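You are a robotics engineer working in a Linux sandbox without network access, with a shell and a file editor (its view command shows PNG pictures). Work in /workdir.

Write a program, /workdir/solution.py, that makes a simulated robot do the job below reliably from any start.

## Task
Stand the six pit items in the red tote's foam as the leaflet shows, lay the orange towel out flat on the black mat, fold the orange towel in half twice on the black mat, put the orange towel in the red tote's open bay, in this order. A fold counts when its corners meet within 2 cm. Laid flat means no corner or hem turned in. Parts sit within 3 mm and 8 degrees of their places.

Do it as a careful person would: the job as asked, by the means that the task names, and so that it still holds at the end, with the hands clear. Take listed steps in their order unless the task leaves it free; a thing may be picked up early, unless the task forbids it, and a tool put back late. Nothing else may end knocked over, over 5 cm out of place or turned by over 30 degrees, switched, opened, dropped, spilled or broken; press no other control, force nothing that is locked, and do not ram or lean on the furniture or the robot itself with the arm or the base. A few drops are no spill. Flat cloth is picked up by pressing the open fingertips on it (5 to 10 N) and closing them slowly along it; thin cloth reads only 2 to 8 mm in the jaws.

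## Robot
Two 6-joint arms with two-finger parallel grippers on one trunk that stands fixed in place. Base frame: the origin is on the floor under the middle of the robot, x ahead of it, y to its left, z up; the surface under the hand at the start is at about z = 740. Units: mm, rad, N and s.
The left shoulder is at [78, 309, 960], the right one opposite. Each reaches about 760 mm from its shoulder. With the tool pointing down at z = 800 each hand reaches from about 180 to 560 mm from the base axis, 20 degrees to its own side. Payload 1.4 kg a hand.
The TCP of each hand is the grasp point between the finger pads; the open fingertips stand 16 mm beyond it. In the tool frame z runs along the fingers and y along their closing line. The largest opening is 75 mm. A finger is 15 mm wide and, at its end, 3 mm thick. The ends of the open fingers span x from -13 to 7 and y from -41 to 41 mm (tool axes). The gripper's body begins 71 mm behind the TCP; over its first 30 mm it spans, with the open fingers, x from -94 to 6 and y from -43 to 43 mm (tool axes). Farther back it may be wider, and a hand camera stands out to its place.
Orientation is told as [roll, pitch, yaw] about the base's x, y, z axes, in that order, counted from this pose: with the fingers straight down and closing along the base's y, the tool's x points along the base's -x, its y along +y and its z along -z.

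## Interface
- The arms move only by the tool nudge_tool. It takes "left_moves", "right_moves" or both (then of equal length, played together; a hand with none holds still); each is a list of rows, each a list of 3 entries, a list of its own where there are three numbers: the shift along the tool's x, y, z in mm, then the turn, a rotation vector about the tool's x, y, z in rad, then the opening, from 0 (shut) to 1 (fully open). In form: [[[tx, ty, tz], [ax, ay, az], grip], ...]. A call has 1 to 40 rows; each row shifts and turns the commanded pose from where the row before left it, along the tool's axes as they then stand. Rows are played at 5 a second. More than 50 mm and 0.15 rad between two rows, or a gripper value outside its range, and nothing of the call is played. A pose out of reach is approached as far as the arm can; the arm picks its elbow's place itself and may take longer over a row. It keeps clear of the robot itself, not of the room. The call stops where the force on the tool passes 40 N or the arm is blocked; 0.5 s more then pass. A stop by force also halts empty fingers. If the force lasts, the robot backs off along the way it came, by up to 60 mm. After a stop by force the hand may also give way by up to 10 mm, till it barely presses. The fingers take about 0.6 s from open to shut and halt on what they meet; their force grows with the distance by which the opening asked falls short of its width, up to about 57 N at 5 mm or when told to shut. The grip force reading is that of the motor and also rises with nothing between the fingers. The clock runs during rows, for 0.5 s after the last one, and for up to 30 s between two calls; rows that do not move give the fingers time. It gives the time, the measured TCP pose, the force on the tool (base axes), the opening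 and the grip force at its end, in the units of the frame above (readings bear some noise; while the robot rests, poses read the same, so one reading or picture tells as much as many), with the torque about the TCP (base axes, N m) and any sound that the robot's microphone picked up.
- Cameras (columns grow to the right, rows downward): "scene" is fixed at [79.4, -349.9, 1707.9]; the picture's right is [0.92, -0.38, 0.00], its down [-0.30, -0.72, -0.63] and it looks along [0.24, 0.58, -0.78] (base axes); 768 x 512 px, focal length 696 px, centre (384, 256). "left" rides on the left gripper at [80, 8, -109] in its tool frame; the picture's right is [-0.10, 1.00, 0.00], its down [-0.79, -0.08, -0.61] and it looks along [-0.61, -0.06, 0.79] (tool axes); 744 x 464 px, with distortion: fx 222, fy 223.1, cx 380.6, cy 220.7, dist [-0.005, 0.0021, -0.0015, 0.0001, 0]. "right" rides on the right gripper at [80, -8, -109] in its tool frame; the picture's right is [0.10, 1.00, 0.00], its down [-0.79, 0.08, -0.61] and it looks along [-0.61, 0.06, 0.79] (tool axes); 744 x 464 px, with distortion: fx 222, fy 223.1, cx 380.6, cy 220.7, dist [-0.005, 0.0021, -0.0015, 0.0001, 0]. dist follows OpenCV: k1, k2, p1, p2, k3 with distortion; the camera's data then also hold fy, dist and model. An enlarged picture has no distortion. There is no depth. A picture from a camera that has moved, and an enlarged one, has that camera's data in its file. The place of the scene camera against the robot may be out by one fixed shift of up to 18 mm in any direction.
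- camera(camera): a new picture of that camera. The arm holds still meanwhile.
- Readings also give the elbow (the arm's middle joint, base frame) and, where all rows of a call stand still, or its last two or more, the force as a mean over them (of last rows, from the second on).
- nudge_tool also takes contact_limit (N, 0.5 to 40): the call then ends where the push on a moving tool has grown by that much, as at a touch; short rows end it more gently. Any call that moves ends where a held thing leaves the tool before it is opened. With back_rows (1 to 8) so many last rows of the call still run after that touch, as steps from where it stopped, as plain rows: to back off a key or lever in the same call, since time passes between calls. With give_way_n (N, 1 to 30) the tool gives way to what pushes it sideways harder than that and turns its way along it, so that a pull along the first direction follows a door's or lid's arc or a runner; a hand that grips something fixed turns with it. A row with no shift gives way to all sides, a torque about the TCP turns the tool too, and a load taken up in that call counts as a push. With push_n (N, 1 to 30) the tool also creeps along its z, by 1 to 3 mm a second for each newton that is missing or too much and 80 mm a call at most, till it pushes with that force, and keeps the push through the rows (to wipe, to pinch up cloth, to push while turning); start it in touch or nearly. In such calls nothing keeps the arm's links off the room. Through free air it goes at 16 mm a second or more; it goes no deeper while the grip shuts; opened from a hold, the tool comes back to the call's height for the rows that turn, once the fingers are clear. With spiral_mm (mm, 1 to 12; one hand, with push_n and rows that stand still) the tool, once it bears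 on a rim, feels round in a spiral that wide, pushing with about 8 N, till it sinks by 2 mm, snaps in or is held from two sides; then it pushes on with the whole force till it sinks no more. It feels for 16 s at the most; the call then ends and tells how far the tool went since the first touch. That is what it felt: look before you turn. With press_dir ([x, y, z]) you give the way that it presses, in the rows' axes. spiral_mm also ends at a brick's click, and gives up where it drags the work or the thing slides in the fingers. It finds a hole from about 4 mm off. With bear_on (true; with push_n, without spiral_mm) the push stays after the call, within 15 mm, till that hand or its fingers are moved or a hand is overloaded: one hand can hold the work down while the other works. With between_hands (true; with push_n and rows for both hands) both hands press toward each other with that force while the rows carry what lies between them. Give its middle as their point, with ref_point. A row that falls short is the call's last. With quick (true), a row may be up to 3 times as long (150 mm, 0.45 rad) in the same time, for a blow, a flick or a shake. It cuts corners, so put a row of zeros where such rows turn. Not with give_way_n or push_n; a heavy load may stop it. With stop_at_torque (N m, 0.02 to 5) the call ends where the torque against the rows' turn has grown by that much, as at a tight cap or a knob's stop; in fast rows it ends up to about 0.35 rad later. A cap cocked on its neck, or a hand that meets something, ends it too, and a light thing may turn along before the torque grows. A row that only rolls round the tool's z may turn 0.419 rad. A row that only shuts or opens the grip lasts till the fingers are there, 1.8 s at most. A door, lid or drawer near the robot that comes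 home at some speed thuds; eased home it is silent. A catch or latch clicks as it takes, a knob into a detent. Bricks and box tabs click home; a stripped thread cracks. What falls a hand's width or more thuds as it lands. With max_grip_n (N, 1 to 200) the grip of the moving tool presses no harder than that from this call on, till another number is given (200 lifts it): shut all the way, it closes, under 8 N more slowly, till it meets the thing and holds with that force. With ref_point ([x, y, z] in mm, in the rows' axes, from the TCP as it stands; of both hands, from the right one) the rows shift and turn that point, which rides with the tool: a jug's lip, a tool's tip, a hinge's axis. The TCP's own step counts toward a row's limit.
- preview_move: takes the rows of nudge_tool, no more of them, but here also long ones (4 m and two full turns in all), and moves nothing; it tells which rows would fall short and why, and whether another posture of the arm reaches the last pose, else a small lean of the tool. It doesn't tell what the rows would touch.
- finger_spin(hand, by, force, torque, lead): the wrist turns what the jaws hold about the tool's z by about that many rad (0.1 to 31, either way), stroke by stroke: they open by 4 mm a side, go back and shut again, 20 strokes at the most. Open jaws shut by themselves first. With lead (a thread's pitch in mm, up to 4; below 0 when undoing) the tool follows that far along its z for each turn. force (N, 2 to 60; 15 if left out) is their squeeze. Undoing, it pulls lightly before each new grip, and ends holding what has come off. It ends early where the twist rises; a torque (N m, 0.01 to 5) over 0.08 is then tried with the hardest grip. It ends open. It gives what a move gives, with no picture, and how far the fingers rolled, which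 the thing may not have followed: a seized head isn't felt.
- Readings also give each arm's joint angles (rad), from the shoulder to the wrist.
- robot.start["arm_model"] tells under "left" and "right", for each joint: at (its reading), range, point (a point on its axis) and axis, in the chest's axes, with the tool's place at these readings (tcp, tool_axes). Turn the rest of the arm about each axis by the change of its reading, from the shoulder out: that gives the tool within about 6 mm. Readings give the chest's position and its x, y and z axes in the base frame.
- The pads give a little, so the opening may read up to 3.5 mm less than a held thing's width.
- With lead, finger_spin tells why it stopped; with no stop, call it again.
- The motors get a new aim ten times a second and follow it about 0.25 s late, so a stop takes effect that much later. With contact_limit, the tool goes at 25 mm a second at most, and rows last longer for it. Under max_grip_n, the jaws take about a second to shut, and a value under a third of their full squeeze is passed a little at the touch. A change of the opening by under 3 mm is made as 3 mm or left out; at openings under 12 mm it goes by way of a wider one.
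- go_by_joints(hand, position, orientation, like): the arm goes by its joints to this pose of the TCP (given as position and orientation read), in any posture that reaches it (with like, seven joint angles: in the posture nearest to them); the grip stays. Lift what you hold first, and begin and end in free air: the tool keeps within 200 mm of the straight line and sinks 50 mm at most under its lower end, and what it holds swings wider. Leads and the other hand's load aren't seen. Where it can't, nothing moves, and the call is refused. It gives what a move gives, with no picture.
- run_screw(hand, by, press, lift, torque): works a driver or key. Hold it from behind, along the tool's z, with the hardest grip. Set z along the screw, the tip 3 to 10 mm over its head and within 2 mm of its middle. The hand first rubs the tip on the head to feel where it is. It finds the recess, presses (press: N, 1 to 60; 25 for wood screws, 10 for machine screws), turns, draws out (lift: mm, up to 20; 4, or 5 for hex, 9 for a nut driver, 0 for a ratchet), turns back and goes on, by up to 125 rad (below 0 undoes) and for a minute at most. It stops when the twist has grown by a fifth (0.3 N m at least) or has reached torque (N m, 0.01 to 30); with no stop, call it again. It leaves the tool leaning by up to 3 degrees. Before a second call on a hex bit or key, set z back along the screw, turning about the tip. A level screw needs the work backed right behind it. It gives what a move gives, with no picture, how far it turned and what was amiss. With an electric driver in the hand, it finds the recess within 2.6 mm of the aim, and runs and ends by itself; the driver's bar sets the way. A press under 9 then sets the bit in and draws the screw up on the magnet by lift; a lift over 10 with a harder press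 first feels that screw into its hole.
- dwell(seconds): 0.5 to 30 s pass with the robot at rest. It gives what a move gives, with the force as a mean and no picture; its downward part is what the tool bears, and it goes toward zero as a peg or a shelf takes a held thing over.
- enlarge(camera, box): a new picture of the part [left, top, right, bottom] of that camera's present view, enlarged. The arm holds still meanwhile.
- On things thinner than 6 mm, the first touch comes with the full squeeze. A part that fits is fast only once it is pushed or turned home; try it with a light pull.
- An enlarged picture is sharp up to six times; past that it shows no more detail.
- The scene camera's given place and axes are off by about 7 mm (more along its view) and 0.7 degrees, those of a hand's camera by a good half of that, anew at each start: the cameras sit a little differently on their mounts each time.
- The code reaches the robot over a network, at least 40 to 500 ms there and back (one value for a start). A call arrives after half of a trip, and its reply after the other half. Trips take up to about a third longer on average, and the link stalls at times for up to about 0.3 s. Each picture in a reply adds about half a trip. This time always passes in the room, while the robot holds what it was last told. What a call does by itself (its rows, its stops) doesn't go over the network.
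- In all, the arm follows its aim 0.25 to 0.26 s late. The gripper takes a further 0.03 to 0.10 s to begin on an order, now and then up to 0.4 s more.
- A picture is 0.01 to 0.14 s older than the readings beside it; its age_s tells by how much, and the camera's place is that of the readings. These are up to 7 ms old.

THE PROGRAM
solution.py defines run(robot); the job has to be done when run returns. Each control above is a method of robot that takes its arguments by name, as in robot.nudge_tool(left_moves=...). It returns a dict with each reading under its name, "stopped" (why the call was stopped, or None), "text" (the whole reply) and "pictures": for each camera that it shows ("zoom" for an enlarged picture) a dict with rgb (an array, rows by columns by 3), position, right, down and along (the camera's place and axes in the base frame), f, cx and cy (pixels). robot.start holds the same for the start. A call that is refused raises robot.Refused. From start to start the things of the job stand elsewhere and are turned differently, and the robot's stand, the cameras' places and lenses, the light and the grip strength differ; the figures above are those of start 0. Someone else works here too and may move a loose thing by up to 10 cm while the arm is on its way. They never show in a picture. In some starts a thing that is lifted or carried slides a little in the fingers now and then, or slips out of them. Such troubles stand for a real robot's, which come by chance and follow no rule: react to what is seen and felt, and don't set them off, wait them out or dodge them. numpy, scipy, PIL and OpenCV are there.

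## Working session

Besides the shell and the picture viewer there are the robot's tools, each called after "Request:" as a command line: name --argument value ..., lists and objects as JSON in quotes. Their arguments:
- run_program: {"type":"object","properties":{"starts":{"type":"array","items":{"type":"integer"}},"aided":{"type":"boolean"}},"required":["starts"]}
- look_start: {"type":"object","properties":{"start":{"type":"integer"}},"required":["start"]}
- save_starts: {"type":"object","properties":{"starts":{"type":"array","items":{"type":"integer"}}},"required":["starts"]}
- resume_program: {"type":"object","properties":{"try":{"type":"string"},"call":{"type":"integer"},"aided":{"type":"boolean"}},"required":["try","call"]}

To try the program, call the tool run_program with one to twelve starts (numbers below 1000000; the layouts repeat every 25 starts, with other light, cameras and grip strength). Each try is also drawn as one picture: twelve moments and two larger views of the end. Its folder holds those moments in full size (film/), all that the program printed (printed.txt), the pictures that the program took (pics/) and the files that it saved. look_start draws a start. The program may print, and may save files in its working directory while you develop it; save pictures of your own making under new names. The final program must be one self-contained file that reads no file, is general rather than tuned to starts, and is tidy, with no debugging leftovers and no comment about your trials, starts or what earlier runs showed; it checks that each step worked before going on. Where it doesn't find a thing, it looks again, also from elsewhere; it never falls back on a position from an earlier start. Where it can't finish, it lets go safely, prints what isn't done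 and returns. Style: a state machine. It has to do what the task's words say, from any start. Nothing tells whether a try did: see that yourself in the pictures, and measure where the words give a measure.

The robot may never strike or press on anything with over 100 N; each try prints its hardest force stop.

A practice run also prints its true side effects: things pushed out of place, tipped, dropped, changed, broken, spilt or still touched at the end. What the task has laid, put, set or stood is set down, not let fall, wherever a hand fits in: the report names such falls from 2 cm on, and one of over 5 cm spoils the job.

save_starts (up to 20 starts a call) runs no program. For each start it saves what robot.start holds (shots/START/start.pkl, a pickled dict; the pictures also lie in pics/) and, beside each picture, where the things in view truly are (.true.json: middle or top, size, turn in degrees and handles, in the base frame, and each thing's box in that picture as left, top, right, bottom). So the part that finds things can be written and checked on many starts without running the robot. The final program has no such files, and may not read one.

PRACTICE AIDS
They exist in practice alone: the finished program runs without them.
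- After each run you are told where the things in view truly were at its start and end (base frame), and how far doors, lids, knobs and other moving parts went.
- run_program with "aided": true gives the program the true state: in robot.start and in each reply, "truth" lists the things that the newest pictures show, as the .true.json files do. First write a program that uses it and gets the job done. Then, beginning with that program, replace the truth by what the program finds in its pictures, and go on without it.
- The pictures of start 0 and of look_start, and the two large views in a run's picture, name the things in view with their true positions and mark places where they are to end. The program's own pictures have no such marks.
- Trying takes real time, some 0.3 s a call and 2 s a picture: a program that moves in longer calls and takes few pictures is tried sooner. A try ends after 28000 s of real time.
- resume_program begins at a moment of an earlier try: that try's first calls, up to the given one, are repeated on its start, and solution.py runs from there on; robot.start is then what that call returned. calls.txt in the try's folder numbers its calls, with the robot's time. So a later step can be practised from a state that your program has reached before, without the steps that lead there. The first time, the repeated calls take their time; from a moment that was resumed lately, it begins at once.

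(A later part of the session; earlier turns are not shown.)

```bash
cd /workdir/dev; cp -r ../src ../old/src084; cat V; for s in 100 102 112 113 114 121; do echo == $s; grep -E "GAP|Setback" ../runs/084_start$s/log.txt | cut -c1-170; done; grep -h "40 N" ../runs/084_start10[09]/log.txt | cut -c1-250
```

```text
#!/bin/bash
for s in "$@"; do echo "==== $s"; ./T $s 200 | sed -n '/STATE inspect/,$p' | grep -v "STATE inspect\|STATE choose\|^TOWEL\|steered\|PINCH\|corner \[\|NEAT\|LAY" | sed 's/ call.*//;s/STATE //' | tr '\n' ' ' | sed 's/ BOX/\n/g' | sed -E 's/ \(-?[0-9]+,-?[0-9]+ ([3-9]|[0-9][0-9])\.[0-9]\)//g' | awk '$0!=p{print} {p=$0}'| cut -c1-260; done
== 100
   GAP survey pairs [[2, 24, 2], [4, 3, 5]] at [ -68. -229.    7.]
   GAP survey 7 [[5, 6, 3], [5, 6, 16], [3, 5, 22]] at [-73. 143.   3.]
   GAP survey 8 [[3, 6, 4], [6, 6, 16], [3, 1, 20]] at [ -36. -287.    5.]
== 102
Setback: the towel is not in sight.
   GAP survey pairs [[-1, 14, 9], [0, 2, 5]] at [ -78. -173.    3.]
   GAP survey 10 [[0, 5, 5], [7, 8, 18], [6, -1, 24]] at [-51. 217.   3.]
   GAP survey 10 [[1, 6, 5], [6, 9, 15], [4, -1, 22]] at [ -30. -287.    5.]
== 112
   GAP survey pairs [[-2, 18, 5], [8, 4, 5]] at [ -88. -210.    4.]
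   GAP survey 22 [[7, 4, 4], [4, -14, 20], [4, -18, 25]] at [-110.  180.    4.]
   GAP survey 23 [[5, 3, 5], [2, -16, 16], [1, -20, 21]] at [ -40. -289.    5.]
== 113
   GAP survey pairs [[1, 17, 6], [3, 4, 4]] at [-165. -180.    8.]
   GAP survey 11 [[2, 6, 5], [6, 10, 12], [5, 4, 22]] at [-172.  200.    3.]
Setback: the right hand does not hold the towel.
   GAP survey 11 [[2, 6, 5], [6, 10, 12], [5, 4, 22]] at [-172.  200.    3.]
   GAP survey 9 [[1, 6, 5], [4, 9, 16], [2, 2, 20]] at [ -21. -266.    5.]
== 114
   GAP survey pairs [[0, 12, 10], [-4, 2, 5]] at [ -89. -206.   11.]
   GAP survey 8 [[-3, 3, 6], [-2, 7, 13], [-5, -1, 20]] at [-95. 183.   3.]
   GAP survey 14 [[-2, 3, 6], [-2, 3, 12], [-9, -10, 19]] at [ -25. -288.    5.]
== 121
Setback: the left arm fell short (stopped in row 7 (right hand): the held thing left the tool; the commanded pose is now the measured one).
   GAP survey pairs [[3, 10, 9], [1, -13, 7]] at [ -71. -195.    3.]
   GAP survey 23 [[2, -10, 8], [6, 13, 18], [0, -4, 21]] at [-86. 181.   3.]
   GAP survey 19 [[2, -3, 9], [7, 10, 19], [-2, -7, 19]] at [ -34. -290.    5.]
  [554] nudge_tool rx11 p[374.2, 379.0, 797.8] F[0.8, 1.8, -1.1] w41.6 g0.1  t=1048.7 real=2.4 stopped in row 3 (right hand): the force on the tool passed its limit at 40 N (the readings are from after the stop); the commanded pose is now the measure
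  [555] nudge_tool rx4 p[370.8, 357.6, 827.2] F[3.3, 7.0, -3.5] w7.3 g56.7  t=1050.3 real=3.9  ['stops so far: 1, the hardest at 40 N']
  [556] nudge_tool rx13 p[414.9, 197.0, 823.2] F[2.6, 3.0, -2.9] w5.9 g57.1 quick=False t=1053.8 real=8.9  ['stops so far: 1, the hardest at 40 N']
  [558] nudge_tool rx20 p[427.9, -50.6, 786.8] F[-2.1, 0.4, 2.0] w5.7 g57.0 quick=False t=1059.2 real=13.5  ['stops so far: 1, the hardest at 40 N']
  [559] nudge_tool rx8 p[422.0, -76.8, 849.8] F[-0.5, -0.7, -2.8] w42.5 g0.1  t=1061.5 real=4.0  ['stops so far: 1, the hardest at 40 N']
  [560] nudge_tool rx4 p[420.9, -83.0, 871.8] F[2.4, 1.7, -0.8] w42.5 g0.2 quick=False t=1063.1 real=0.6  ['stops so far: 1, the hardest at 40 N']
  [561] nudge_tool rx11 p[225.4, -390.6, 988.6] F[0.9, 0.2, -1.2] w42.5 g0.0 quick=False t=1066.1 real=1.2  ['stops so far: 1, the hardest at 40 N']
  [562] nudge_tool lx14 p[432.2, 15.0, 906.0] F[-6.8, 5.4, -2.0] w0.0 g43.5 quick=False t=1069.9 real=1.5  ['stops so far: 1, the hardest at 40 N']
  [565] nudge_tool lx3 p[415.9, 80.6, 846.2] F[1.9, -0.8, -1.3] w0.0 g44.2 quick=False t=1072.7 real=0.8  ['stops so far: 1, the hardest at 40 N']
  [568] nudge_tool lx12 p[202.3, 391.7, 1002.8] F[1.1, 0.1, 0.5] w0.0 g43.7 quick=False t=1077.2 real=1.4  ['stops so far: 1, the hardest at 40 N']
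  [569] nudge_tool rx15 p[509.9, -9.3, 835.6] F[-2.2, -2.4, -0.5] w0.0 g43.4 quick=False t=1081.1 real=1.6  ['stops so far: 1, the hardest at 40 N']
  [409] nudge_tool lx27 p[593.1, 207.6, 761.5] F[0.9, -0.1, 0.0] w51.4 g0.1 max_grip_n=200 t=587.0 real=6.0 stopped in row 8 (left hand): the force on the tool passed its limit at 40 N (the readings are from after the stop); the commanded pose is now
  [410] nudge_tool lx1 p[593.1, 207.7, 761.5] F[-0.9, -0.1, 0.6] w51.4 g0.2  t=587.8 real=2.3  ['stops so far: 1, the hardest at 40 N']
  [411] nudge_tool lx5 p[591.7, 206.9, 854.0] F[-8.9, 0.7, -1.3] w51.4 g0.0  t=589.5 real=4.4  ['stops so far: 1, the hardest at 40 N']
  [412] nudge_tool lx13 p[215.8, 382.6, 1002.9] F[2.3, -0.7, 0.6] w51.4 g0.0 quick=False t=592.8 real=2.8  ['stops so far: 1, the hardest at 40 N']
  [413] nudge_tool lx11 p[444.2, 72.9, 1036.4] F[3.8, -2.8, 3.9] w0.0 g43.5 quick=False t=595.7 real=2.8  ['stops so far: 1, the hardest at 40 N']
  [416] nudge_tool lx5 p[375.8, 44.6, 988.7] F[0.0, 0.2, 1.4] w0.0 g43.8 quick=False t=598.2 real=1.6  ['stops so far: 1, the hardest at 40 N']
  [419] nudge_tool lx4 p[363.1, 53.8, 928.7] F[1.0, 0.0, 1.3] w0.0 g43.8 quick=False t=600.7 real=2.3  ['stops so far: 1, the hardest at 40 N']
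  [422] nudge_tool lx8 p[580.3, 232.7, 858.8] F[-3.7, 0.2, 0.3] w52.2 g0.1 quick=False t=604.5 real=2.1  ['stops so far: 1, the hardest at 40 N']
  [424] nudge_tool lx2 p[582.0, 212.6, 858.6] F[-9.3, 2.2, -1.5] w52.2 g0.0 quick=False t=606.1 real=1.3  ['stops so far: 1, the hardest at 40 N']
  [426] nudge_tool lx2 p[582.7, 213.5, 804.7] F[-9.1, 0.9, 0.5] w52.2 g0.1  t=607.6 real=1.0  ['stops so far: 1, the hardest at 40 N']
  [428] nudge_tool lx4 p[583.3, 210.8, 784.6] F[-3.6, 0.8, 1.8] w52.2 g0.1  t=609.3 real=2.3  ['stops so far: 1, the hardest at 40 N']
  [429] nudge_tool lx2 p[579.9, 211.6, 776.1] F[-6.9, 1.4, 0.2] w52.2 g0.1  t=610.3 real=1.5  ['stops so far: 1, the hardest at 40 N']
  [430] nudge_tool lx2 p[581.0, 211.2, 779.2] F[-5.5, 2.0, 0.1] w52.2 g0.1  t=611.3 real=2.9  ['stops so far: 1, the hardest at 40 N']
  [431] nudge_tool lx27 p[576.2, 208.6, 784.9] F[1.7, -0.5, -0.3] w1.9 g57.5 max_grip_n=200 t=617.9 real=18.4  ['stops so far: 1, the hardest at 40 N']
  [432] nudge_tool rx11 p[376.2, -50.8, 854.0] F[-0.7, -0.6, 0.5] w52.9 g0.1 quick=False t=620.8 real=8.9  ['stops so far: 1, the hardest at 40 N']
  [434] nudge_tool rx6 p[384.7, -55.7, 804.5] F[-4.5, -1.4, 0.7] w52.9 g0.1  t=623.2 real=7.3  ['stops so far: 1, the hardest at 40 N']
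  [436] nudge_tool rx3 p[383.4, -55.1, 788.1] F[-0.3, 0.0, 0.8] w52.9 g0.0  t=624.7 real=5.1  ['stops so far: 1, the hardest at 40 N']
  [437] nudge_tool rx2 p[381.0, -55.7, 782.8] F[2.7, 1.2, 0.5] w52.9 g0.0  t=625.7 real=3.4  ['stops so far: 1, the hardest at 40 N']
  [438] nudge_tool rx27 p[377.2, -53.4, 789.1] F[-0.5, 0.6, -1.7] w4.1 g57.0 max_grip_n=200 t=631.7 real=21.0  ['stops so far: 1, the hardest at 40 N']
  [439] nudge_tool lx14 p[528.2, 197.1, 1161.8] F[2.2, 0.2, 2.6] w1.9 g57.2 rx14 p[526.9, -116.9, 1152.2] F[-2.4, 0.2, -3.7] w3.7 g57.0 quick=False t=635.7 real=16.0  ['stops so far: 1, the hardest at 40 N']
  [440] nudge_tool lx2 p[530.1, 210.3, 1159.2] F[3.8, -2.1, 3.3] w1.9 g57.4 rx2 p[528.5, -136.4, 1154.7] F[0.4, 0.8, -1.5] w3.7 g56.8 quick=False t=636.8 real=4.5  ['stops so far: 1, the hardest at 40 N']
  [441] nudge_tool lx2 p[529.0, 230.9, 1157.5] F[4.0, -1.6, 3.1] w1.9 g57.6 rx2 p[526.6, -153.4, 1158.7] F[0.3, 1.1, -0.5] w3.7 g56.8 quick=False t=637.9 real=4.1  ['stops so far: 1, the hardest at 40 N']
  [442] nudge_tool lx2 p[526.9, 242.0, 1166.5] F[-3.5, -2.5, -3.2] w1.9 g56.8 rx2 p[525.0, -162.6, 1160.6] F[3.7, 2.9, 2.8] w3.7 g57.6 quick=False t=638.9 real=4.1  ['stops so far: 1, the hardest at 40 N']
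  [443] nudge_tool lx2 p[527.8, 249.5, 1166.6] F[-1.2, -4.2, -2.6] w1.9 g56.7 rx2 p[523.3, -168.1, 1162.5] F[3.8, 5.1, 2.6] w3.7 g57.3 quick=False t=639.9 real=3.1  ['stops so far: 1, the hardest at 40 N']
  [445] nudge_tool lx11 p[415.9, 289.0, 1071.0] F[2.4, -1.1, 1.8] w1.9 g57.1 rx11 p[325.8, -91.4, 1073.5] F[2.8, 0.9, 1.3] w3.7 g56.6 quick=False t=644.5 real=13.8  ['stops so far: 1, the hardest at 40 N']
  [446] dwell seconds=1.0 t=646.0 real=4.7  ['stops so far: 1, the hardest at 40 N']
  [447] nudge_tool lx4 p[567.0, 254.1, 896.3] F[-5.8, -1.0, -0.7] w1.9 g56.6 rx4 p[476.7, -122.2, 892.6] F[-4.2, 0.3, -2.2] w3.7 g57.1 quick=True t=647.6 real=5.8  ['stops so far: 1, the hardest at 40 N']
  [448] nudge_tool lx10 p[706.9, 217.7, 788.2] F[-8.0, 0.0, -0.2] w1.9 g57.1 rx10 p[617.9, -153.7, 790.0] F[0.1, 0.5, -0.3] w3.7 g57.3 quick=False t=650.4 real=10.0  ['stops so far: 1, the hardest at 40 N']
  [449] nudge_tool lx6 p[712.9, 239.1, 808.2] F[-8.1, 0.6, -1.0] w47.7 g0.1  t=652.2 real=5.6  ['stops so far: 1, the hardest at 40 N']
  [450] nudge_tool lx5 p[713.0, 245.9, 877.0] F[-8.4, -1.6, -1.3] w47.7 g0.1 quick=False t=653.8 real=5.1  ['stops so far: 1, the hardest at 40 N']
  [451] nudge_tool lx10 p[450.8, 72.3, 1032.3] F[4.6, -1.5, 1.6] w0.0 g43.2 quick=False t=656.8 real=9.9  ['stops so far: 1, the hardest at 40 N']
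  [454] nudge_tool lx12 p[414.7, -44.3, 857.3] F[2.7, -0.8, 0.4] w51.8 g0.0 quick=False t=660.8 real=11.2  ['stops so far: 1, the hardest at 40 N']
  [456] nudge_tool lx5 p[422.5, -39.9, 806.4] F[1.8, -1.6, -0.8] w51.8 g0.1  t=663.0 real=7.5  ['stops so far: 1, the hardest at 40 N']
  [458] nudge_tool lx4 p[421.7, -39.8, 787.3] F[0.1, 0.6, 1.1] w51.8 g0.1  t=664.6 real=5.4  ['stops so far: 1, the hardest at 40 N']
  [459] nudge_tool lx2 p[421.1, -38.8, 782.1] F[0.2, 0.1, 0.9] w51.8 g0.0  t=665.7 real=7.7  ['stops so far: 1, the hardest at 40 N']
  [460] nudge_tool lx27 p[427.1, -40.2, 788.4] F[2.9, -2.0, -2.5] w5.2 g56.6 max_grip_n=200 t=671.7 real=34.5  ['stops so far: 1, the hardest at 40 N']
  [461] nudge_tool lx18 p[527.4, 151.4, 1156.4] F[4.4, -1.7, 2.9] w5.2 g56.9 rx18 p[532.2, -67.1, 1156.1] F[0.1, 1.0, 0.2] w3.7 g57.0 quick=False t=676.3 real=22.2  ['stops so far: 1, the hardest at 40 N']
  [462] nudge_tool lx2 p[528.5, 166.1, 1158.2] F[5.7, -1.6, 3.3] w5.2 g57.1 rx2 p[531.7, -79.9, 1158.3] F[6.9, 2.3, 4.0] w3.7 g56.9 quick=False t=677.4 real=6.8  ['stops so far: 1, the hardest at 40 N']
  [463] nudge_tool lx2 p[521.2, 168.8, 1165.8] F[-1.3, -5.6, -1.8] w5.2 g56.7 rx2 p[526.3, -86.9, 1162.7] F[1.4, 6.3, -0.7] w3.7 g56.5 quick=False t=678.4 real=5.8  ['stops so far: 1, the hardest at 40 N']
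  [465] nudge_tool lx12 p[335.7, 202.7, 1154.3] F[0.4, 0.3, 1.3] w5.2 g56.8 rx12 p[297.6, -22.0, 1151.7] F[2.2, 1.2, 0.6] w3.7 g56.6 quick=False t=683.2 real=24.4  ['stops so far: 1, the hardest at 40 N']
  [466] dwell seconds=1.0 t=684.8 real=4.6  ['stops so far: 1, the hardest at 40 N']
  [467] nudge_tool lx5 p[524.5, 153.3, 939.8] F[-6.2, 1.6, -3.6] w5.2 g56.2 rx5 p[476.5, -69.5, 940.7] F[-0.7, 0.6, -0.2] w3.7 g57.2 quick=True t=686.7 real=6.5  ['stops so far: 1, the hardest at 40 N']
  [468] nudge_tool lx14 p[708.0, 110.2, 785.4] F[-11.0, 2.8, 1.2] w5.2 g56.9 rx14 p[658.9, -114.1, 786.1] F[-1.4, 0.3, 0.0] w3.7 g56.9 quick=False t=690.5 real=11.0  ['stops so far: 1, the hardest at 40 N']
  [469] nudge_tool lx6 p[707.8, 128.6, 794.8] F[-2.5, 0.2, -1.0] w48.1 g0.1  t=692.3 real=5.0  ['stops so far: 1, the hardest at 40 N']
  [470] nudge_tool lx4 p[712.1, 131.8, 871.0] F[8.1, -1.4, -0.9] w48.1 g0.0 quick=False t=693.8 real=3.4  ['stops so far: 1, the hardest at 40 N']
  [471] nudge_tool lx9 p[451.0, 73.7, 1034.2] F[6.4, -3.0, 4.5] w0.0 g29.0 quick=False t=696.4 real=7.5  ['stops so far: 1, the hardest at 40 N']
  [474] nudge_tool lx4 p[408.1, 132.9, 978.6] F[3.1, -1.6, 2.0] w0.0 g28.8 quick=False t=698.7 real=4.7  ['stops so far: 1, the hardest at 40 N']
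  [477] nudge_tool lx4 p[470.5, 188.6, 931.4] F[-6.0, 1.3, -2.7] w0.0 g29.2 quick=False t=701.3 real=7.5  ['stops so far: 1, the hardest at 40 N']
  [480] nudge_tool lx16 p[399.0, 68.8, 850.6] F[0.6, -1.0, 0.1] w51.8 g0.1 quick=False t=706.8 real=9.9  ['stops so far: 1, the hardest at 40 N']
  [482] nudge_tool lx6 p[386.9, 59.8, 796.0] F[-0.3, 1.2, -0.1] w51.8 g0.3  t=709.0 real=5.6  ['stops so far: 1, the hardest at 40 N']
  [484] nudge_tool lx3 p[387.5, 54.2, 781.0] F[0.6, -0.1, 1.6] w51.8 g0.0  t=710.5 real=3.4  ['stops so far: 1, the hardest at 40 N']
  [485] nudge_tool lx2 p[384.6, 57.3, 776.2] F[0.9, 0.6, 0.6] w51.8 g0.0  t=711.5 real=2.8  ['stops so far: 1, the hardest at 40 N']
  [486] nudge_tool lx27 p[389.8, 56.9, 783.0] F[1.5, -1.6, -1.4] w3.3 g57.0 max_grip_n=200 t=717.5 real=18.0  ['stops so far: 1, the hardest at 40 N']
  [487] nudge_tool lx15 p[523.6, 187.1, 1161.2] F[-3.9, 0.5, -4.6] w3.0 g57.0 rx15 p[530.4, -110.9, 1156.1] F[1.4, -0.3, -1.6] w3.7 g56.6 quick=False t=721.5 real=14.1  ['stops so far: 1, the hardest at 40 N']
  [488] nudge_tool lx2 p[525.3, 203.7, 1161.1] F[-3.8, 0.9, -4.1] w3.3 g57.3 rx2 p[530.8, -129.1, 1156.1] F[5.5, 1.3, 3.0] w3.7 g57.7 quick=False t=722.5 real=4.5  ['stops so far: 1, the hardest at 40 N']
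  [489] nudge_tool lx3 p[530.2, 208.7, 1153.8] F[3.9, -4.7, 2.2] w3.0 g56.7 rx3 p[525.1, -139.2, 1164.8] F[1.7, 3.6, 0.4] w3.7 g56.4 quick=False t=723.8 real=3.8  ['stops so far: 1, the hardest at 40 N']
  [491] nudge_tool lx12 p[500.5, 250.1, 1026.6] F[-3.4, 1.4, -0.6] w3.0 g57.3 rx12 p[300.2, 15.4, 1031.6] F[-2.5, -1.8, -0.4] w3.7 g57.3 quick=False t=729.0 real=13.7  ['stops so far: 1, the hardest at 40 N']
  [492] dwell seconds=1.0 t=730.6 real=3.9  ['stops so far: 1, the hardest at 40 N']
  [493] nudge_tool lx4 p[599.7, 151.4, 866.8] F[4.7, -3.6, -0.3] w3.0 g57.5 rx4 p[395.7, -88.5, 865.8] F[2.6, 0.0, -1.6] w3.7 g57.4 quick=True t=732.1 real=5.4  ['stops so far: 1, the hardest at 40 N']
  [494] nudge_tool lx9 p[688.6, 66.9, 782.3] F[-0.1, 0.2, 0.5] w3.0 g57.5 rx9 p[470.6, -171.5, 782.3] F[0.7, 0.9, -0.2] w3.7 g56.8 quick=False t=734.7 real=11.2  ['stops so far: 1, the hardest at 40 N']
  [495] nudge_tool lx6 p[702.6, 82.7, 800.3] F[0.3, 0.4, -1.2] w48.1 g0.1 rx6 p[474.6, -159.5, 806.6] F[0.0, -0.2, -2.3] w47.7 g0.1  t=736.5 real=5.0  ['stops so far: 1, the hardest at 40 N']
  [496] nudge_tool lx4 p[705.8, 85.6, 885.3] F[3.8, -2.5, 0.9] w48.1 g0.0 rx4 p[480.1, -159.2, 880.2] F[-3.5, 1.0, 0.1] w47.7 g0.1 quick=False t=738.0 real=1.4  ['stops so far: 1, the hardest at 40 N']
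  [497] nudge_tool rx17 p[209.1, -380.1, 999.1] F[1.1, 1.1, 1.1] w47.7 g0.0 quick=False t=742.0 real=3.1  ['stops so far: 1, the hardest at 40 N']
  [498] nudge_tool lx15 p[448.9, 74.0, 1033.0] F[4.5, -1.1, 2.2] w0.0 g40.7 quick=False t=745.8 real=2.8  ['stops so far: 1, the hardest at 40 N']
  [501] nudge_tool lx4 p[406.3, 81.2, 988.3] F[2.5, -1.5, 2.4] w0.0 g40.9 quick=False t=748.3 real=1.4  ['stops so far: 1, the hardest at 40 N']
  [504] nudge_tool lx5 p[475.6, 198.6, 932.1] F[-2.3, -0.3, 1.2] w0.0 g40.4 quick=False t=751.0 real=1.5  ['stops so far: 1, the hardest at 40 N']
  [507] nudge_tool lx8 p[702.7, 85.9, 860.0] F[3.9, -0.5, 1.3] w52.2 g0.0 quick=False t=754.7 real=2.2  ['stops so far: 1, the hardest at 40 N']
  [509] nudge_tool lx2 p[700.3, 82.2, 801.6] F[-11.8, 4.6, 1.4] w52.2 g0.0  t=756.1 real=0.8  ['stops so far: 1, the hardest at 40 N']
  [511] nudge_tool lx4 p[698.3, 80.6, 782.6] F[-2.9, 0.9, 1.7] w52.2 g0.1  t=757.8 real=1.0  ['stops so far: 1, the hardest at 40 N']
  [512] nudge_tool lx2 p[699.4, 78.9, 783.2] F[-0.3, 0.1, 0.8] w52.2 g0.1  t=758.8 real=1.0  ['stops so far: 1, the hardest at 40 N']
< truncated lines 113-260 >
... 808.8] F[1.2, -0.7, 1.7] w52.2 g0.1  t=1160.4 real=0.7  ['stops so far: 1, the hardest at 40 N']
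  [728] nudge_tool rx4 p[537.7, -113.7, 785.4] F[0.5, 0.0, 0.7] w52.2 g0.1  t=1162.0 real=0.9  ['stops so far: 1, the hardest at 40 N']
  [729] nudge_tool rx2 p[535.4, -115.7, 777.7] F[-5.0, -1.4, 1.3] w52.2 g0.1  t=1163.1 real=0.6  ['stops so far: 1, the hardest at 40 N']
  [730] nudge_tool rx2 p[538.0, -115.0, 779.9] F[-5.1, -2.1, 1.1] w52.2 g0.0  t=1164.1 real=0.7  ['stops so far: 1, the hardest at 40 N']
  [731] nudge_tool rx27 p[531.6, -114.6, 781.6] F[3.9, 1.6, -0.8] w3.7 g57.2 max_grip_n=200 t=1170.1 real=12.1  ['stops so far: 1, the hardest at 40 N']
  [732] nudge_tool lx20 p[329.3, -34.5, 860.4] F[-1.4, 2.2, -0.5] w51.8 g0.1 quick=False t=1174.8 real=9.4  ['stops so far: 1, the hardest at 40 N']
  [734] nudge_tool lx2 p[332.1, -40.7, 806.3] F[-3.2, 3.2, 0.2] w51.8 g0.1  t=1176.3 real=2.4  ['stops so far: 1, the hardest at 40 N']
  [736] nudge_tool lx4 p[335.6, -44.1, 785.4] F[-1.7, 1.4, 1.2] w51.8 g0.1  t=1178.2 real=3.0  ['stops so far: 1, the hardest at 40 N']
  [737] nudge_tool lx2 p[336.6, -45.7, 784.8] F[-0.2, 0.6, 1.8] w51.8 g0.0  t=1179.3 real=1.9  ['stops so far: 1, the hardest at 40 N']
  [738] nudge_tool lx2 p[332.5, -41.7, 779.4] F[1.2, -0.9, 0.8] w51.8 g0.1  t=1180.2 real=2.0  ['stops so far: 1, the hardest at 40 N']
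  [739] nudge_tool lx27 p[342.2, -44.8, 791.9] F[0.7, 1.0, -1.4] w3.7 g56.9 max_grip_n=200 t=1186.3 real=12.9  ['stops so far: 1, the hardest at 40 N']
  [740] nudge_tool lx16 p[525.6, 137.7, 1164.8] F[-3.8, 1.3, -3.8] w3.7 g56.7 rx16 p[524.7, -53.0, 1161.2] F[2.7, 0.6, 1.2] w3.7 g57.2 quick=False t=1190.5 real=11.4  ['stops so far: 1, the hardest at 40 N']
  [741] nudge_tool lx2 p[526.7, 151.3, 1158.4] F[4.6, -2.8, 3.6] w3.7 g57.2 rx2 p[521.2, -68.9, 1170.1] F[-4.3, -2.0, -4.8] w3.7 g57.5 quick=False t=1191.5 real=2.8  ['stops so far: 1, the hardest at 40 N']
  [742] nudge_tool lx2 p[524.2, 157.5, 1162.1] F[-5.2, -3.6, -5.1] w3.7 g56.7 rx2 p[519.3, -74.1, 1161.1] F[4.2, 6.3, 4.2] w3.7 g57.2 quick=False t=1192.6 real=2.3  ['stops so far: 1, the hardest at 40 N']
  [744] nudge_tool lx12 p[332.7, 189.6, 1152.0] F[0.3, 0.1, 1.1] w3.7 g56.9 rx12 p[284.9, -11.3, 1158.2] F[1.7, 1.9, 1.5] w3.7 g57.0 quick=False t=1197.8 real=12.7  ['stops so far: 1, the hardest at 40 N']
  [745] dwell seconds=1.0 t=1199.4 real=3.9  ['stops so far: 1, the hardest at 40 N']
  [746] nudge_tool lx4 p[525.5, 137.5, 932.8] F[3.5, -2.5, 0.0] w3.7 g56.4 rx4 p[467.6, -53.2, 951.1] F[1.4, 0.7, -0.3] w3.7 g57.2 quick=True t=1201.1 real=4.1  ['stops so far: 1, the hardest at 40 N']
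  [747] nudge_tool lx13 p[704.2, 101.2, 787.1] F[-6.1, 0.6, 0.9] w3.7 g56.5 rx13 p[653.7, -101.4, 790.2] F[-5.1, -0.6, 0.6] w3.7 g57.2 quick=False t=1204.5 real=7.4  ['stops so far: 1, the hardest at 40 N']
  [748] nudge_tool lx6 p[709.9, 119.9, 802.6] F[-6.5, 1.6, -0.6] w47.7 g0.1  t=1206.3 real=3.3  ['stops so far: 1, the hardest at 40 N']
  [749] nudge_tool lx4 p[713.6, 124.0, 877.8] F[1.8, -0.5, 0.2] w47.7 g0.1 quick=False t=1207.9 real=2.8  ['stops so far: 1, the hardest at 40 N']
  [750] nudge_tool lx15 p[449.4, 71.4, 1034.2] F[3.7, -2.1, 2.1] w0.0 g39.5 quick=False t=1211.8 real=7.8  ['stops so far: 1, the hardest at 40 N']
  [753] nudge_tool lx4 p[357.0, 69.3, 980.8] F[4.0, -1.3, 1.6] w0.0 g40.1 quick=False t=1214.2 real=3.8  ['stops so far: 1, the hardest at 40 N']
  [756] nudge_tool lx4 p[426.0, 123.0, 928.2] F[-8.5, 4.1, -1.6] w0.0 g40.1 quick=False t=1217.0 real=3.6  ['stops so far: 1, the hardest at 40 N']
  [759] nudge_tool lx10 p[371.2, -37.6, 852.7] F[2.7, -1.9, -0.7] w51.4 g0.0 quick=False t=1220.8 real=6.2  ['stops so far: 1, the hardest at 40 N']
  [761] nudge_tool lx2 p[367.2, -38.0, 804.7] F[-0.1, 1.4, 0.4] w51.4 g0.0  t=1222.3 real=2.3  ['stops so far: 1, the hardest at 40 N']
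  [763] nudge_tool lx4 p[371.4, -45.1, 789.0] F[-0.1, 0.1, 1.1] w51.4 g0.0  t=1224.0 real=2.5  ['stops so far: 1, the hardest at 40 N']
  [764] nudge_tool lx2 p[368.4, -43.8, 782.7] F[-0.4, 0.8, 1.4] w51.4 g0.0  t=1225.0 real=1.8  ['stops so far: 1, the hardest at 40 N']
  [765] nudge_tool lx2 p[366.6, -42.0, 780.7] F[1.9, 0.0, 1.2] w51.4 g0.0  t=1226.0 real=1.6  ['stops so far: 1, the hardest at 40 N']
  [766] nudge_tool lx27 p[372.3, -40.3, 790.4] F[2.1, -0.4, -1.9] w5.9 g8.6 max_grip_n=200 t=1232.0 real=10.5  ['stops so far: 1, the hardest at 40 N']
  [767] nudge_tool lx17 p[522.9, 181.5, 1169.1] F[-3.2, -0.5, -1.8] w5.5 g7.2 rx17 p[524.3, -96.1, 1162.8] F[2.1, -0.1, 1.8] w3.7 g56.9 quick=False t=1236.5 real=9.5  ['stops so far: 1, the hardest at 40 N']
  [768] nudge_tool lx2 p[523.6, 196.2, 1168.5] F[-3.3, -1.5, -3.3] w5.5 g7.0 rx2 p[521.7, -109.3, 1163.7] F[2.6, 2.2, 3.1] w3.7 g57.3 quick=False t=1237.7 real=2.2  ['stops so far: 1, the hardest at 40 N']
  [769] nudge_tool lx2 p[524.7, 202.8, 1165.5] F[2.9, -4.3, 1.5] w5.9 g7.9 rx2 p[522.1, -113.2, 1162.2] F[4.7, 6.0, 2.7] w3.7 g56.5 quick=False t=1238.8 real=1.7  ['stops so far: 1, the hardest at 40 N']
  [771] nudge_tool lx14 p[477.5, 229.3, 1027.1] F[3.7, -1.7, 1.6] w5.5 g7.7 rx14 p[290.2, 23.5, 1049.8] F[0.9, -1.2, 1.4] w3.7 g57.1 quick=False t=1244.5 real=10.6  ['stops so far: 1, the hardest at 40 N']
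  [772] dwell seconds=1.0 t=1246.1 real=3.6  ['stops so far: 1, the hardest at 40 N']
  [773] nudge_tool lx4 p[577.3, 130.2, 874.6] F[3.6, -1.5, -0.3] w5.5 g7.3 rx4 p[393.8, -73.1, 889.4] F[1.8, 0.6, 0.8] w3.7 g57.5 quick=True t=1247.6 real=4.0  ['stops so far: 1, the hardest at 40 N']
  [774] nudge_tool lx8 p[663.9, 47.8, 786.7] F[-3.3, 1.5, 1.7] w5.5 g7.5 rx8 p[472.8, -155.9, 797.8] F[-0.9, 0.2, 0.9] w3.7 g57.3 quick=False t=1250.0 real=4.7  ['stops so far: 1, the hardest at 40 N']
  [775] nudge_tool lx6 p[684.1, 60.5, 821.0] F[-2.5, 1.4, 0.1] w47.7 g0.0 rx6 p[453.9, -149.6, 813.6] F[1.5, -0.1, -2.2] w48.5 g0.0  t=1251.8 real=3.2  ['stops so far: 1, the hardest at 40 N']
  [776] nudge_tool lx4 p[681.4, 67.3, 880.2] F[-0.4, 0.5, -0.6] w47.7 g0.1 rx4 p[459.4, -150.1, 888.5] F[0.9, -0.1, 0.0] w48.5 g0.0 quick=False t=1253.3 real=1.7  ['stops so far: 1, the hardest at 40 N']
  [777] nudge_tool rx11 p[203.1, -376.5, 1000.8] F[0.9, 0.2, 0.8] w48.5 g0.0 quick=False t=1256.1 real=1.5  ['stops so far: 1, the hardest at 40 N']
  [778] nudge_tool lx16 p[449.5, 73.1, 1036.1] F[3.5, -2.3, 1.4] w0.0 g41.4 quick=False t=1260.1 real=2.3  ['stops so far: 1, the hardest at 40 N']
  [781] nudge_tool lx4 p[376.8, 93.6, 980.4] F[3.0, -0.9, 1.5] w0.0 g41.4 quick=False t=1262.6 real=0.9  ['stops so far: 1, the hardest at 40 N']
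  [784] nudge_tool lx9 p[692.4, 57.3, 859.5] F[-5.9, 2.8, -0.1] w52.2 g0.0 quick=False t=1266.7 real=1.5  ['stops so far: 1, the hardest at 40 N']
  [786] nudge_tool lx2 p[694.8, 58.8, 803.3] F[-3.7, 0.7, 0.8] w52.2 g0.1  t=1268.2 real=0.6  ['stops so far: 1, the hardest at 40 N']
  [788] nudge_tool lx4 p[699.8, 56.4, 786.1] F[-6.7, 3.2, 1.0] w52.2 g0.0  t=1269.8 real=0.6  ['stops so far: 1, the hardest at 40 N']
  [789] nudge_tool lx2 p[694.3, 58.7, 767.4] F[-6.4, 2.1, 1.0] w52.2 g0.0  t=1271.0 real=0.8  ['stops so far: 1, the hardest at 40 N']
  [790] nudge_tool lx3 p[697.2, 58.1, 777.4] F[4.6, -1.5, -0.3] w52.2 g0.1  t=1272.2 real=1.1  ['stops so far: 1, the hardest at 40 N']
  [791] nudge_tool lx27 p[693.3, 56.4, 784.3] F[1.7, -1.8, -1.8] w3.3 g57.2 max_grip_n=200 t=1278.2 real=6.9  ['stops so far: 1, the hardest at 40 N']
  [792] nudge_tool lx19 p[335.3, -88.1, 1222.4] F[-0.8, 2.4, -4.0] w3.3 g57.4 quick=False t=1284.9 real=8.9  ['stops so far: 1, the hardest at 40 N']
  [793] dwell seconds=1.0 t=1286.5 real=2.4  ['stops so far: 1, the hardest at 40 N']
  [794] nudge_tool lx5 p[504.7, 123.2, 964.6] F[2.7, -1.2, 1.8] w3.3 g56.7 quick=True t=1288.3 real=3.9  ['stops so far: 1, the hardest at 40 N']
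  [795] nudge_tool lx12 p[594.5, 231.2, 784.8] F[-3.6, -0.2, 1.0] w3.3 g57.2 quick=False t=1291.4 real=6.1  ['stops so far: 1, the hardest at 40 N']
  [796] nudge_tool lx6 p[597.3, 255.2, 803.6] F[3.1, -0.6, -2.4] w48.1 g0.0  t=1293.4 real=2.4  ['stops so far: 1, the hardest at 40 N']
  [797] nudge_tool lx4 p[598.6, 255.1, 872.9] F[-0.6, 0.1, -2.2] w48.1 g0.1 quick=False t=1295.0 real=0.8  ['stops so far: 1, the hardest at 40 N']
  [798] nudge_tool lx8 p[447.8, 74.1, 1032.1] F[-2.8, 1.7, -3.8] w0.0 g43.8 quick=False t=1297.7 real=1.2  ['stops so far: 1, the hardest at 40 N']
  [801] nudge_tool lx5 p[327.3, 33.2, 979.9] F[2.9, -2.3, 1.8] w0.0 g43.5 quick=False t=1300.6 real=1.1  ['stops so far: 1, the hardest at 40 N']
  [804] nudge_tool lx8 p[565.0, 162.0, 861.3] F[-3.8, 0.9, 0.0] w52.2 g0.0 quick=False t=1304.1 real=1.2  ['stops so far: 1, the hardest at 40 N']
  [806] nudge_tool lx2 p[569.3, 164.9, 803.6] F[-9.4, 2.5, 0.7] w52.2 g0.1  t=1305.6 real=0.6  ['stops so far: 1, the hardest at 40 N']
  [808] nudge_tool lx4 p[570.5, 163.0, 783.0] F[-5.5, 1.6, 1.2] w52.2 g0.0  t=1307.2 real=1.2  ['stops so far: 1, the hardest at 40 N']
  [809] nudge_tool lx2 p[570.9, 162.3, 780.0] F[-4.1, 0.8, 0.8] w52.2 g0.0  t=1308.2 real=1.2  ['stops so far: 1, the hardest at 40 N']
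  [810] nudge_tool lx27 p[568.1, 159.2, 783.9] F[2.8, -1.1, -1.2] w8.9 g43.9 max_grip_n=200 t=1314.3 real=12.1  ['stops so far: 1, the hardest at 40 N']
  [811] nudge_tool rx12 p[444.9, -44.0, 863.5] F[-5.7, -3.6, -0.7] w52.5 g0.0 quick=False t=1317.5 real=7.2  ['stops so far: 1, the hardest at 40 N']
  [813] nudge_tool rx4 p[459.7, -41.7, 812.1] F[-7.0, -2.6, 0.7] w52.5 g0.0  t=1319.4 real=2.7  ['stops so far: 1, the hardest at 40 N']
  [815] nudge_tool rx4 p[466.3, -43.7, 790.6] F[-2.5, -0.1, 1.0] w52.5 g0.0  t=1321.0 real=3.4  ['stops so far: 1, the hardest at 40 N']
  [816] nudge_tool rx2 p[463.9, -45.5, 782.7] F[-0.7, 0.5, 0.3] w52.5 g0.0  t=1322.0 real=2.2  ['stops so far: 1, the hardest at 40 N']
  [817] nudge_tool rx27 p[462.7, -45.8, 784.7] F[0.0, 0.7, -1.6] w4.1 g57.2 max_grip_n=200 t=1330.7 real=22.5  ['stops so far: 1, the hardest at 40 N']
  [818] nudge_tool lx14 p[525.4, 152.4, 1159.8] F[0.5, -0.7, -0.6] w8.1 g41.8 rx14 p[525.5, -70.2, 1159.9] F[2.5, 0.1, 0.4] w4.1 g56.6 quick=False t=1334.6 real=14.5  ['stops so far: 1, the hardest at 40 N']
  [819] nudge_tool lx2 p[524.2, 168.9, 1160.3] F[3.4, -2.5, 3.0] w8.1 g41.3 rx2 p[525.4, -86.2, 1159.7] F[-0.2, 0.9, -1.8] w4.1 g57.2 quick=False t=1335.6 real=3.4  ['stops so far: 1, the hardest at 40 N']
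  [820] nudge_tool lx2 p[523.7, 175.7, 1162.5] F[-0.7, -3.1, -2.2] w8.1 g41.8 rx2 p[520.0, -94.9, 1164.8] F[4.5, 4.9, 2.7] w4.1 g56.5 quick=False t=1336.7 real=3.8  ['stops so far: 1, the hardest at 40 N']
  [821] nudge_tool lx2 p[523.2, 177.1, 1169.7] F[-1.1, -3.7, -1.7] w8.1 g42.2 rx2 p[518.4, -97.3, 1167.5] F[2.8, 5.5, 2.5] w4.1 g57.0 quick=False t=1337.8 real=3.5  ['stops so far: 1, the hardest at 40 N']
  [823] nudge_tool lx11 p[258.5, 161.5, 1221.9] F[1.2, -0.8, 0.6] w8.1 g40.7 rx11 p[263.8, -98.9, 1226.1] F[2.2, 0.5, 3.1] w4.1 g57.5 quick=False t=1342.7 real=18.3  ['stops so far: 1, the hardest at 40 N']
  [824] dwell seconds=1.0 t=1344.4 real=5.3  ['stops so far: 1, the hardest at 40 N']
  [825] nudge_tool lx5 p[486.9, 158.1, 973.0] F[-0.2, -1.1, -1.6] w8.1 g41.3 rx5 p[486.2, -86.4, 982.4] F[-1.5, 0.1, -1.6] w4.1 g56.6 quick=True t=1346.3 real=7.5  ['stops so far: 1, the hardest at 40 N']
  [826] nudge_tool lx16 p[717.1, 161.9, 789.7] F[-3.6, 0.9, 2.3] w7.8 g39.9 rx16 p[719.7, -85.2, 788.7] F[1.4, 0.2, -0.2] w4.1 g57.0 quick=False t=1350.2 real=14.2  ['stops so far: 1, the hardest at 40 N']
  [827] nudge_tool lx6 p[717.4, 148.8, 810.9] F[-6.0, 3.3, 0.7] w48.5 g0.1  t=1352.1 real=5.6  ['stops so far: 1, the hardest at 40 N']
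  [828] nudge_tool lx5 p[715.3, 151.1, 870.4] F[5.0, -1.0, -1.3] w48.5 g0.1 quick=False t=1353.8 real=4.4  ['stops so far: 1, the hardest at 40 N']
  [829] nudge_tool lx9 p[445.6, 74.3, 1033.4] F[3.5, -1.4, 1.9] w0.0 g43.3 quick=False t=1356.6 real=7.6  ['stops so far: 1, the hardest at 40 N']
  [832] nudge_tool lx3 p[456.2, -8.6, 1016.2] F[4.2, -3.9, 3.2] w0.0 g43.9 quick=False t=1359.3 real=5.5  ['stops so far: 1, the hardest at 40 N']
  [835] nudge_tool lx4 p[498.4, 5.7, 935.4] F[3.1, -2.4, -0.5] w0.0 g43.6 quick=False t=1361.9 real=6.1  ['stops so far: 1, the hardest at 40 N']
  [838] nudge_tool lx7 p[502.1, -60.9, 858.8] F[1.0, 1.3, 1.4] w52.2 g0.1 quick=False t=1365.4 real=7.4  ['stops so far: 1, the hardest at 40 N']
  [840] nudge_tool lx3 p[500.6, -64.9, 802.1] F[-4.5, 3.3, 1.2] w52.2 g0.0  t=1367.2 real=4.0  ['stops so far: 1, the hardest at 40 N']
  [842] nudge_tool lx4 p[502.7, -61.1, 779.3] F[-2.3, 1.0, 0.8] w52.2 g0.1  t=1368.8 real=4.0  ['stops so far: 1, the hardest at 40 N']
  [843] nudge_tool lx2 p[504.6, -62.4, 779.3] F[-1.7, 1.5, 0.9] w52.2 g0.1  t=1369.8 real=2.6  ['stops so far: 1, the hardest at 40 N']
  [844] nudge_tool lx27 p[507.9, -57.0, 784.4] F[2.0, -1.0, -2.1] w3.7 g56.9 max_grip_n=200 t=1375.8 real=17.2  ['stops so far: 1, the hardest at 40 N']
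  [845] nudge_tool lx18 p[525.7, 151.0, 1157.7] F[4.7, 0.8, 2.7] w3.3 g56.8 rx18 p[529.1, -59.4, 1159.2] F[3.8, 1.3, 2.4] w4.1 g56.7 quick=False t=1380.3 real=14.4  ['stops so far: 1, the hardest at 40 N']
  [846] nudge_tool lx2 p[526.3, 167.9, 1157.9] F[-0.8, -0.4, -0.8] w3.7 g57.2 rx2 p[528.2, -79.6, 1161.3] F[-0.9, -0.5, -2.6] w4.1 g56.4 quick=False t=1381.6 real=3.6  ['stops so far: 1, the hardest at 40 N']
  [847] nudge_tool lx2 p[522.7, 179.8, 1161.8] F[2.9, -2.6, 1.2] w3.3 g56.9 rx2 p[524.7, -88.6, 1163.8] F[6.4, 4.9, 4.6] w4.1 g57.2 quick=False t=1382.7 real=2.6  ['stops so far: 1, the hardest at 40 N']
  [848] nudge_tool lx2 p[517.5, 180.9, 1166.2] F[-1.3, -4.9, -2.7] w3.3 g57.0 rx2 p[523.9, -92.0, 1165.7] F[-0.1, 4.7, -2.7] w4.1 g57.1 quick=False t=1383.7 real=2.6  ['stops so far: 1, the hardest at 40 N']
  [850] nudge_tool lx40 p[513.9, 176.3, 1164.2] F[-1.9, -1.4, -2.2] w3.3 g57.0 contact_limit=9 t=1385.1 real=3.0 stopped in row 3 (left hand): the force on the tool changed by as much as was asked; the commanded pose now lies on the row's line, as fa
  [851] nudge_tool lx3 p[515.7, 178.6, 1165.9] F[-1.9, -1.6, -2.0] w53.6 g0.1  t=1386.9 real=4.2  ['stops so far: 1, the hardest at 40 N']
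  [852] nudge_tool rx40 p[521.4, -87.4, 1156.4] F[-0.9, -0.8, -2.0] w4.1 g56.5 contact_limit=9 t=1388.0 real=2.9 stopped in row 2 (right hand): the force on the tool changed by as much as was asked; the commanded pose now lies on the row's line, as f
  [853] nudge_tool rx40 p[521.5, -87.0, 1151.7] F[2.6, 0.6, 1.9] w4.1 g56.9 contact_limit=4.5 t=1389.0 real=2.6 stopped in row 2 (right hand): the force on the tool changed by as much as was asked; the commanded pose now lies on the row's line, as fa
  [854] nudge_tool rx40 p[521.8, -87.7, 1147.0] F[5.1, 1.2, 3.8] w4.1 g57.0 contact_limit=4.5 t=1390.0 real=2.5 stopped in row 2 (right hand): the force on the tool changed by as much as was asked; the commanded pose now lies on the row's line, as fa
  [855] nudge_tool rx3 p[522.7, -87.9, 1145.4] F[0.2, 0.5, 0.0] w54.0 g0.1  t=1391.5 real=4.1  ['stops so far: 1, the hardest at 40 N']
```

```bash
cd /workdir/dev; ./V 084_start104 084_start107 084_start115 | cut -c1-260
```

```text
==== 084_start104
 0.23 [ 19 107] [214 191] (-74,84 7.5T) (-95,146 5.8T) (26,223 2.6) (-9,-18 1.8) trail 
 0.34 [26 19] [380 157] (-46,-157 2.0T) (-112,-89 1.0) (13,176 0.0T) (116,27 14.6T) take_pair  SPAN 347.06 draw_out 
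 0.53 [ 82 -30] [426 203] (-50,-214 0.0T) (197,1 3.8T) (132,-228 1.9) trail 
 0.34 [ 36 -12] [417 123] (-123,-129 1.5T) (106,191 1.7T) (-15,-192 2.8) take_pair  SPAN 344.58 draw_out 
 0.69 [51 -3] [432 237] (-83,-201 0.0T) (184,198 2.7) (133,-222 2.5) take_pair  SPAN 248.7 draw_out 
 0.66 [105 -52] [387 231] (-18,-231 0.7T) (32,126 2.6) take_pair  SPAN 183.64 draw_out Setback: the left arm fell short (stopped in row 14 (right hand): the arm was blocked (hand on the other arm); the commanded pose is now the measured one). recover 
 0.28 [2 3] [231 188] (-56,-118 32.4T) (-128,71 2.3) (47,111 1.8) (106,-58 2.9) trail 
 0.29 [21 83] [272 191] (-89,35 1.8) (15,201 2.2) (87,-70 10.2T) trail 
 0.41 [94 33] [383 169] (-30,-35 2.2) trail 
 0.37 [ 4 -7] [400 153] (4,-164 2.3T) (-103,-177 5.1T) trail 
 0.42 [36 -4] [417 148] (-65,-190 2.5T) (-120,-91 1.7) (83,180 2.9) (-3,-175 1.7T) take_pair  SPAN 349.35 draw_out 
 0.53 [ 90 -21] [439 178] (66,-242 0.0T) (2,-179 0.0T) (-4,141 0.1T) (171,203 1.9) (171,-219 2.8) take_pair  SPAN 454.29 draw_out 
 0.43 [63 -6] [479 196] (-38,-77 0.0T) (116,235 3.5T) take_pair  SPAN 202.01 draw_out 
 0.68 [ 45 -102] [261 358] (-134,22 0.0T) (209,1 1.5) take_pair  SPAN 453.04 draw_out 
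 0.43 [66 -3] [446 193] (-30,23 1.2) (131,220 2.4T) take_pair  SPAN 309.57 draw_out 
 0.55 [ 80 -34] [374 219] (-36,145 0.2T) (155,-220 8.2T) take_pair Setback: the right hand does not get the towel's corner. recover 
 0.55 [ 78 -33] [373 218] (-36,146 0.0T) (155,-220 8.5T) take_pair Setback: the right hand does not get the towel's corner. recover 
 0.55 [ 80 -34] [374 219] (-37,146 0.2T) (155,-220 8.1T) take_pair  SPAN 261.67 draw_out 
 0.60 [ 125 -164] [434 214] trail 
 0.39 [ -2 -21] [445 127] (-132,-207 1.9T) (111,173 1.5T) (133,158 1.6) take_pair  SPAN 397.18 Not done: lay the towel flat; fold the towel; fold the towel again; put the towel in the bay. 
==== 084_start107
 0.22 [ 31 109] [201 193] (-6,-15 0.5) (-65,90 7.0T) (-93,149 20.4T) (42,222 0.9) (101,205 9.8T) trail 
 0.52 [-8 13] [209 391] (-82,-179 3.8T) (-190,-78 0.0T) (43,147 0.3T) (119,-9 0.6) take_pair  SPAN 450.03 draw_out 
 0.53 [22 15] [494 205] (-74,-77 0.0T) (-85,71 0.0T) (116,269 14.7T) take_pair  SPAN 202.72 draw_out 
 0.60 [ 35 -88] [235 370] (-144,-145 1.5) (-150,26 0.0T) (200,24 1.3) take_pair  SPAN 450.5 draw_out 
 0.49 [17 20] [465 235] (85,-210 16.1T) (-103,62 0.0T) take_pair  SPAN 230.75 draw_out 
 0.85 [ 14 -88] [282 360] (-164,-224 0.0T) (-161,54 0.0T) (190,34 2.3) take_pair  SPAN 283.91 draw_out 
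 0.65 [ 50 -12] [360 303] (-20,208 0.0T) (205,121 2.1) take_pair  SPAN 195.39 draw_out 
 0.46 [ 118 -143] [291 217] (39,-243 1.8) (-3,-18 0.0T) (204,-269 1.4) trail 
 0.51 [ 57 -53] [471 181] (-122,-136 0.7) (9,35 3.7T) (163,167 3.1T) take_pair  SPAN 402.73 draw_out 
 0.54 [12 -9] [414 229] (-71,125 0.0T) (152,168 1.6) take_pair  SPAN 367.96 draw_out 
 0.41 [105 -58] [385 227] (17,-207 0.9T) (36,-107 0.2) (-28,121 0.2T) (176,143 2.3) take_pair  SPAN 314.82 draw_out 
 0.36 [ 85 -68] [400 172] (-18,-163 0.0T) (148,124 1.8T) trail 
 0.42 [62 9] [285 225] (-80,-81 0.0T) trail 
 0.46 [-23 12] [462 166] (118,-174 0.0T) trail 
 0.43 [-42 -10] [442 207] (-161,-200 0.2) (148,119 21.9T) (27,-85 1.5) (-88,-219 2.6) take_pair  SPAN 400.09 draw_out 
 0.72 [102 -5] [405 268] (33,-220 1.5T) (204,192 0.4T) take_pair  SPAN 454.65 draw_out 
 0.62 [153 20] [401 271] (162,-216 0.0T) (-57,92 0.9T) take_pair  SPAN 325.37 lay_out 
 0.97 [-14 4] [400 283] (-151,-193 0.0T) (-157,190 0.7T) (115,207 0.0T) (123,-193 0.9T) take_hem lay_under find_mates Not done: fold the towel; fold the towel again; put the towel in the bay. 
==== 084_start115
 0.22 [-3 93] [204 189] (-32,-31 0.5) (-96,71 7.0T) (-126,129 19.9T) (5,210 1.0) trail 
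 0.42 [ 2 15] [190 394] (64,191 0.0T) (98,-29 0.0T) (-88,-161 0.2T) take_pair  SPAN 476.8 draw_out 
 0.58 [63 6] [457 246] (-61,-70 0.0T) (-6,74 0.0T) (156,234 1.1T) take_pair  SPAN 227.26 draw_out 
 0.93 [ 48 -77] [308 405] (-164,-205 0.0T) (-130,73 0.0T) take_pair  SPAN 416.34 draw_out 
 0.56 [27 53] [440 235] (-99,-9 0.0T) (-76,137 0.0T) take_pair  SPAN 222.19 draw_out 
 0.86 [ 48 -86] [309 355] (-147,-210 0.0T) (-101,62 0.0T) take_pair  SPAN 413.42 draw_out 
 0.54 [39 71] [418 240] (-96,4 0.0T) (-67,127 0.0T) (188,231 0.7) take_pair  SPAN 220.92 draw_out 
 0.87 [ 51 -76] [314 353] (-143,-192 0.0T) (-91,80 0.0T) (207,-252 2.5) take_pair  SPAN 400.77 draw_out 
 0.53 [35 67] [419 231] (-91,3 0.0T) (-74,139 1.0T) (171,224 4.8T) take_pair  SPAN 215.23 draw_out 
 0.85 [ 38 -90] [289 356] (-145,-214 0.5T) (-121,60 0.0T) (203,-242 0.5) take_pair Setback: the towel is not in sight. recover 
 0.83 [ 41 -96] [281 353] (-144,-211 0.6T) (-111,62 0.0T) (222,-4 1.9) (201,-255 1.4) take_pair  SPAN 211.45 draw_out 
 0.81 [ 53 -114] [295 361] (-118,-252 1.3T) (-121,-2 0.5T) (221,-265 1.9) take_pair  SPAN 294.72 draw_out 
 0.82 [ 50 -30] [347 297] (-130,-163 0.0T) (-41,157 1.9) take_pair  SPAN 270.56 draw_out 
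 0.73 [101 99] [394 233] (-34,-77 0.0T) (28,311 0.0T) (184,-97 1.1) take_pair Setback: the left hand does not get the towel's corner. recover 
 0.73 [98 86] [396 237] (-38,-95 0.9T) (2,288 0.0T) (178,-111 0.9) take_pair  SPAN 315.47 lay_out 
 0.95 [-12 -4] [398 283] (-158,-195 0.0T) (-143,191 4.3T) (122,191 0.0T) (112,-209 0.0T) take_hem lay_under Setback: the right hand does not hold the towel. recover 
 0.33 [ -5 124] [246 251] (-150,145 0.0T) (26,213 0.0T) (44,-18 0.0T) take_pair  SPAN 466.38 draw_out 
 0.55 [28 18] [468 217] (-80,-81 0.0T) (-78,122 0.0T) (115,250 1.7T) take_pair  SPAN 331.54 Not done: lay the towel flat; fold the towel; fold the towel again; put the towel in the bay. 
```

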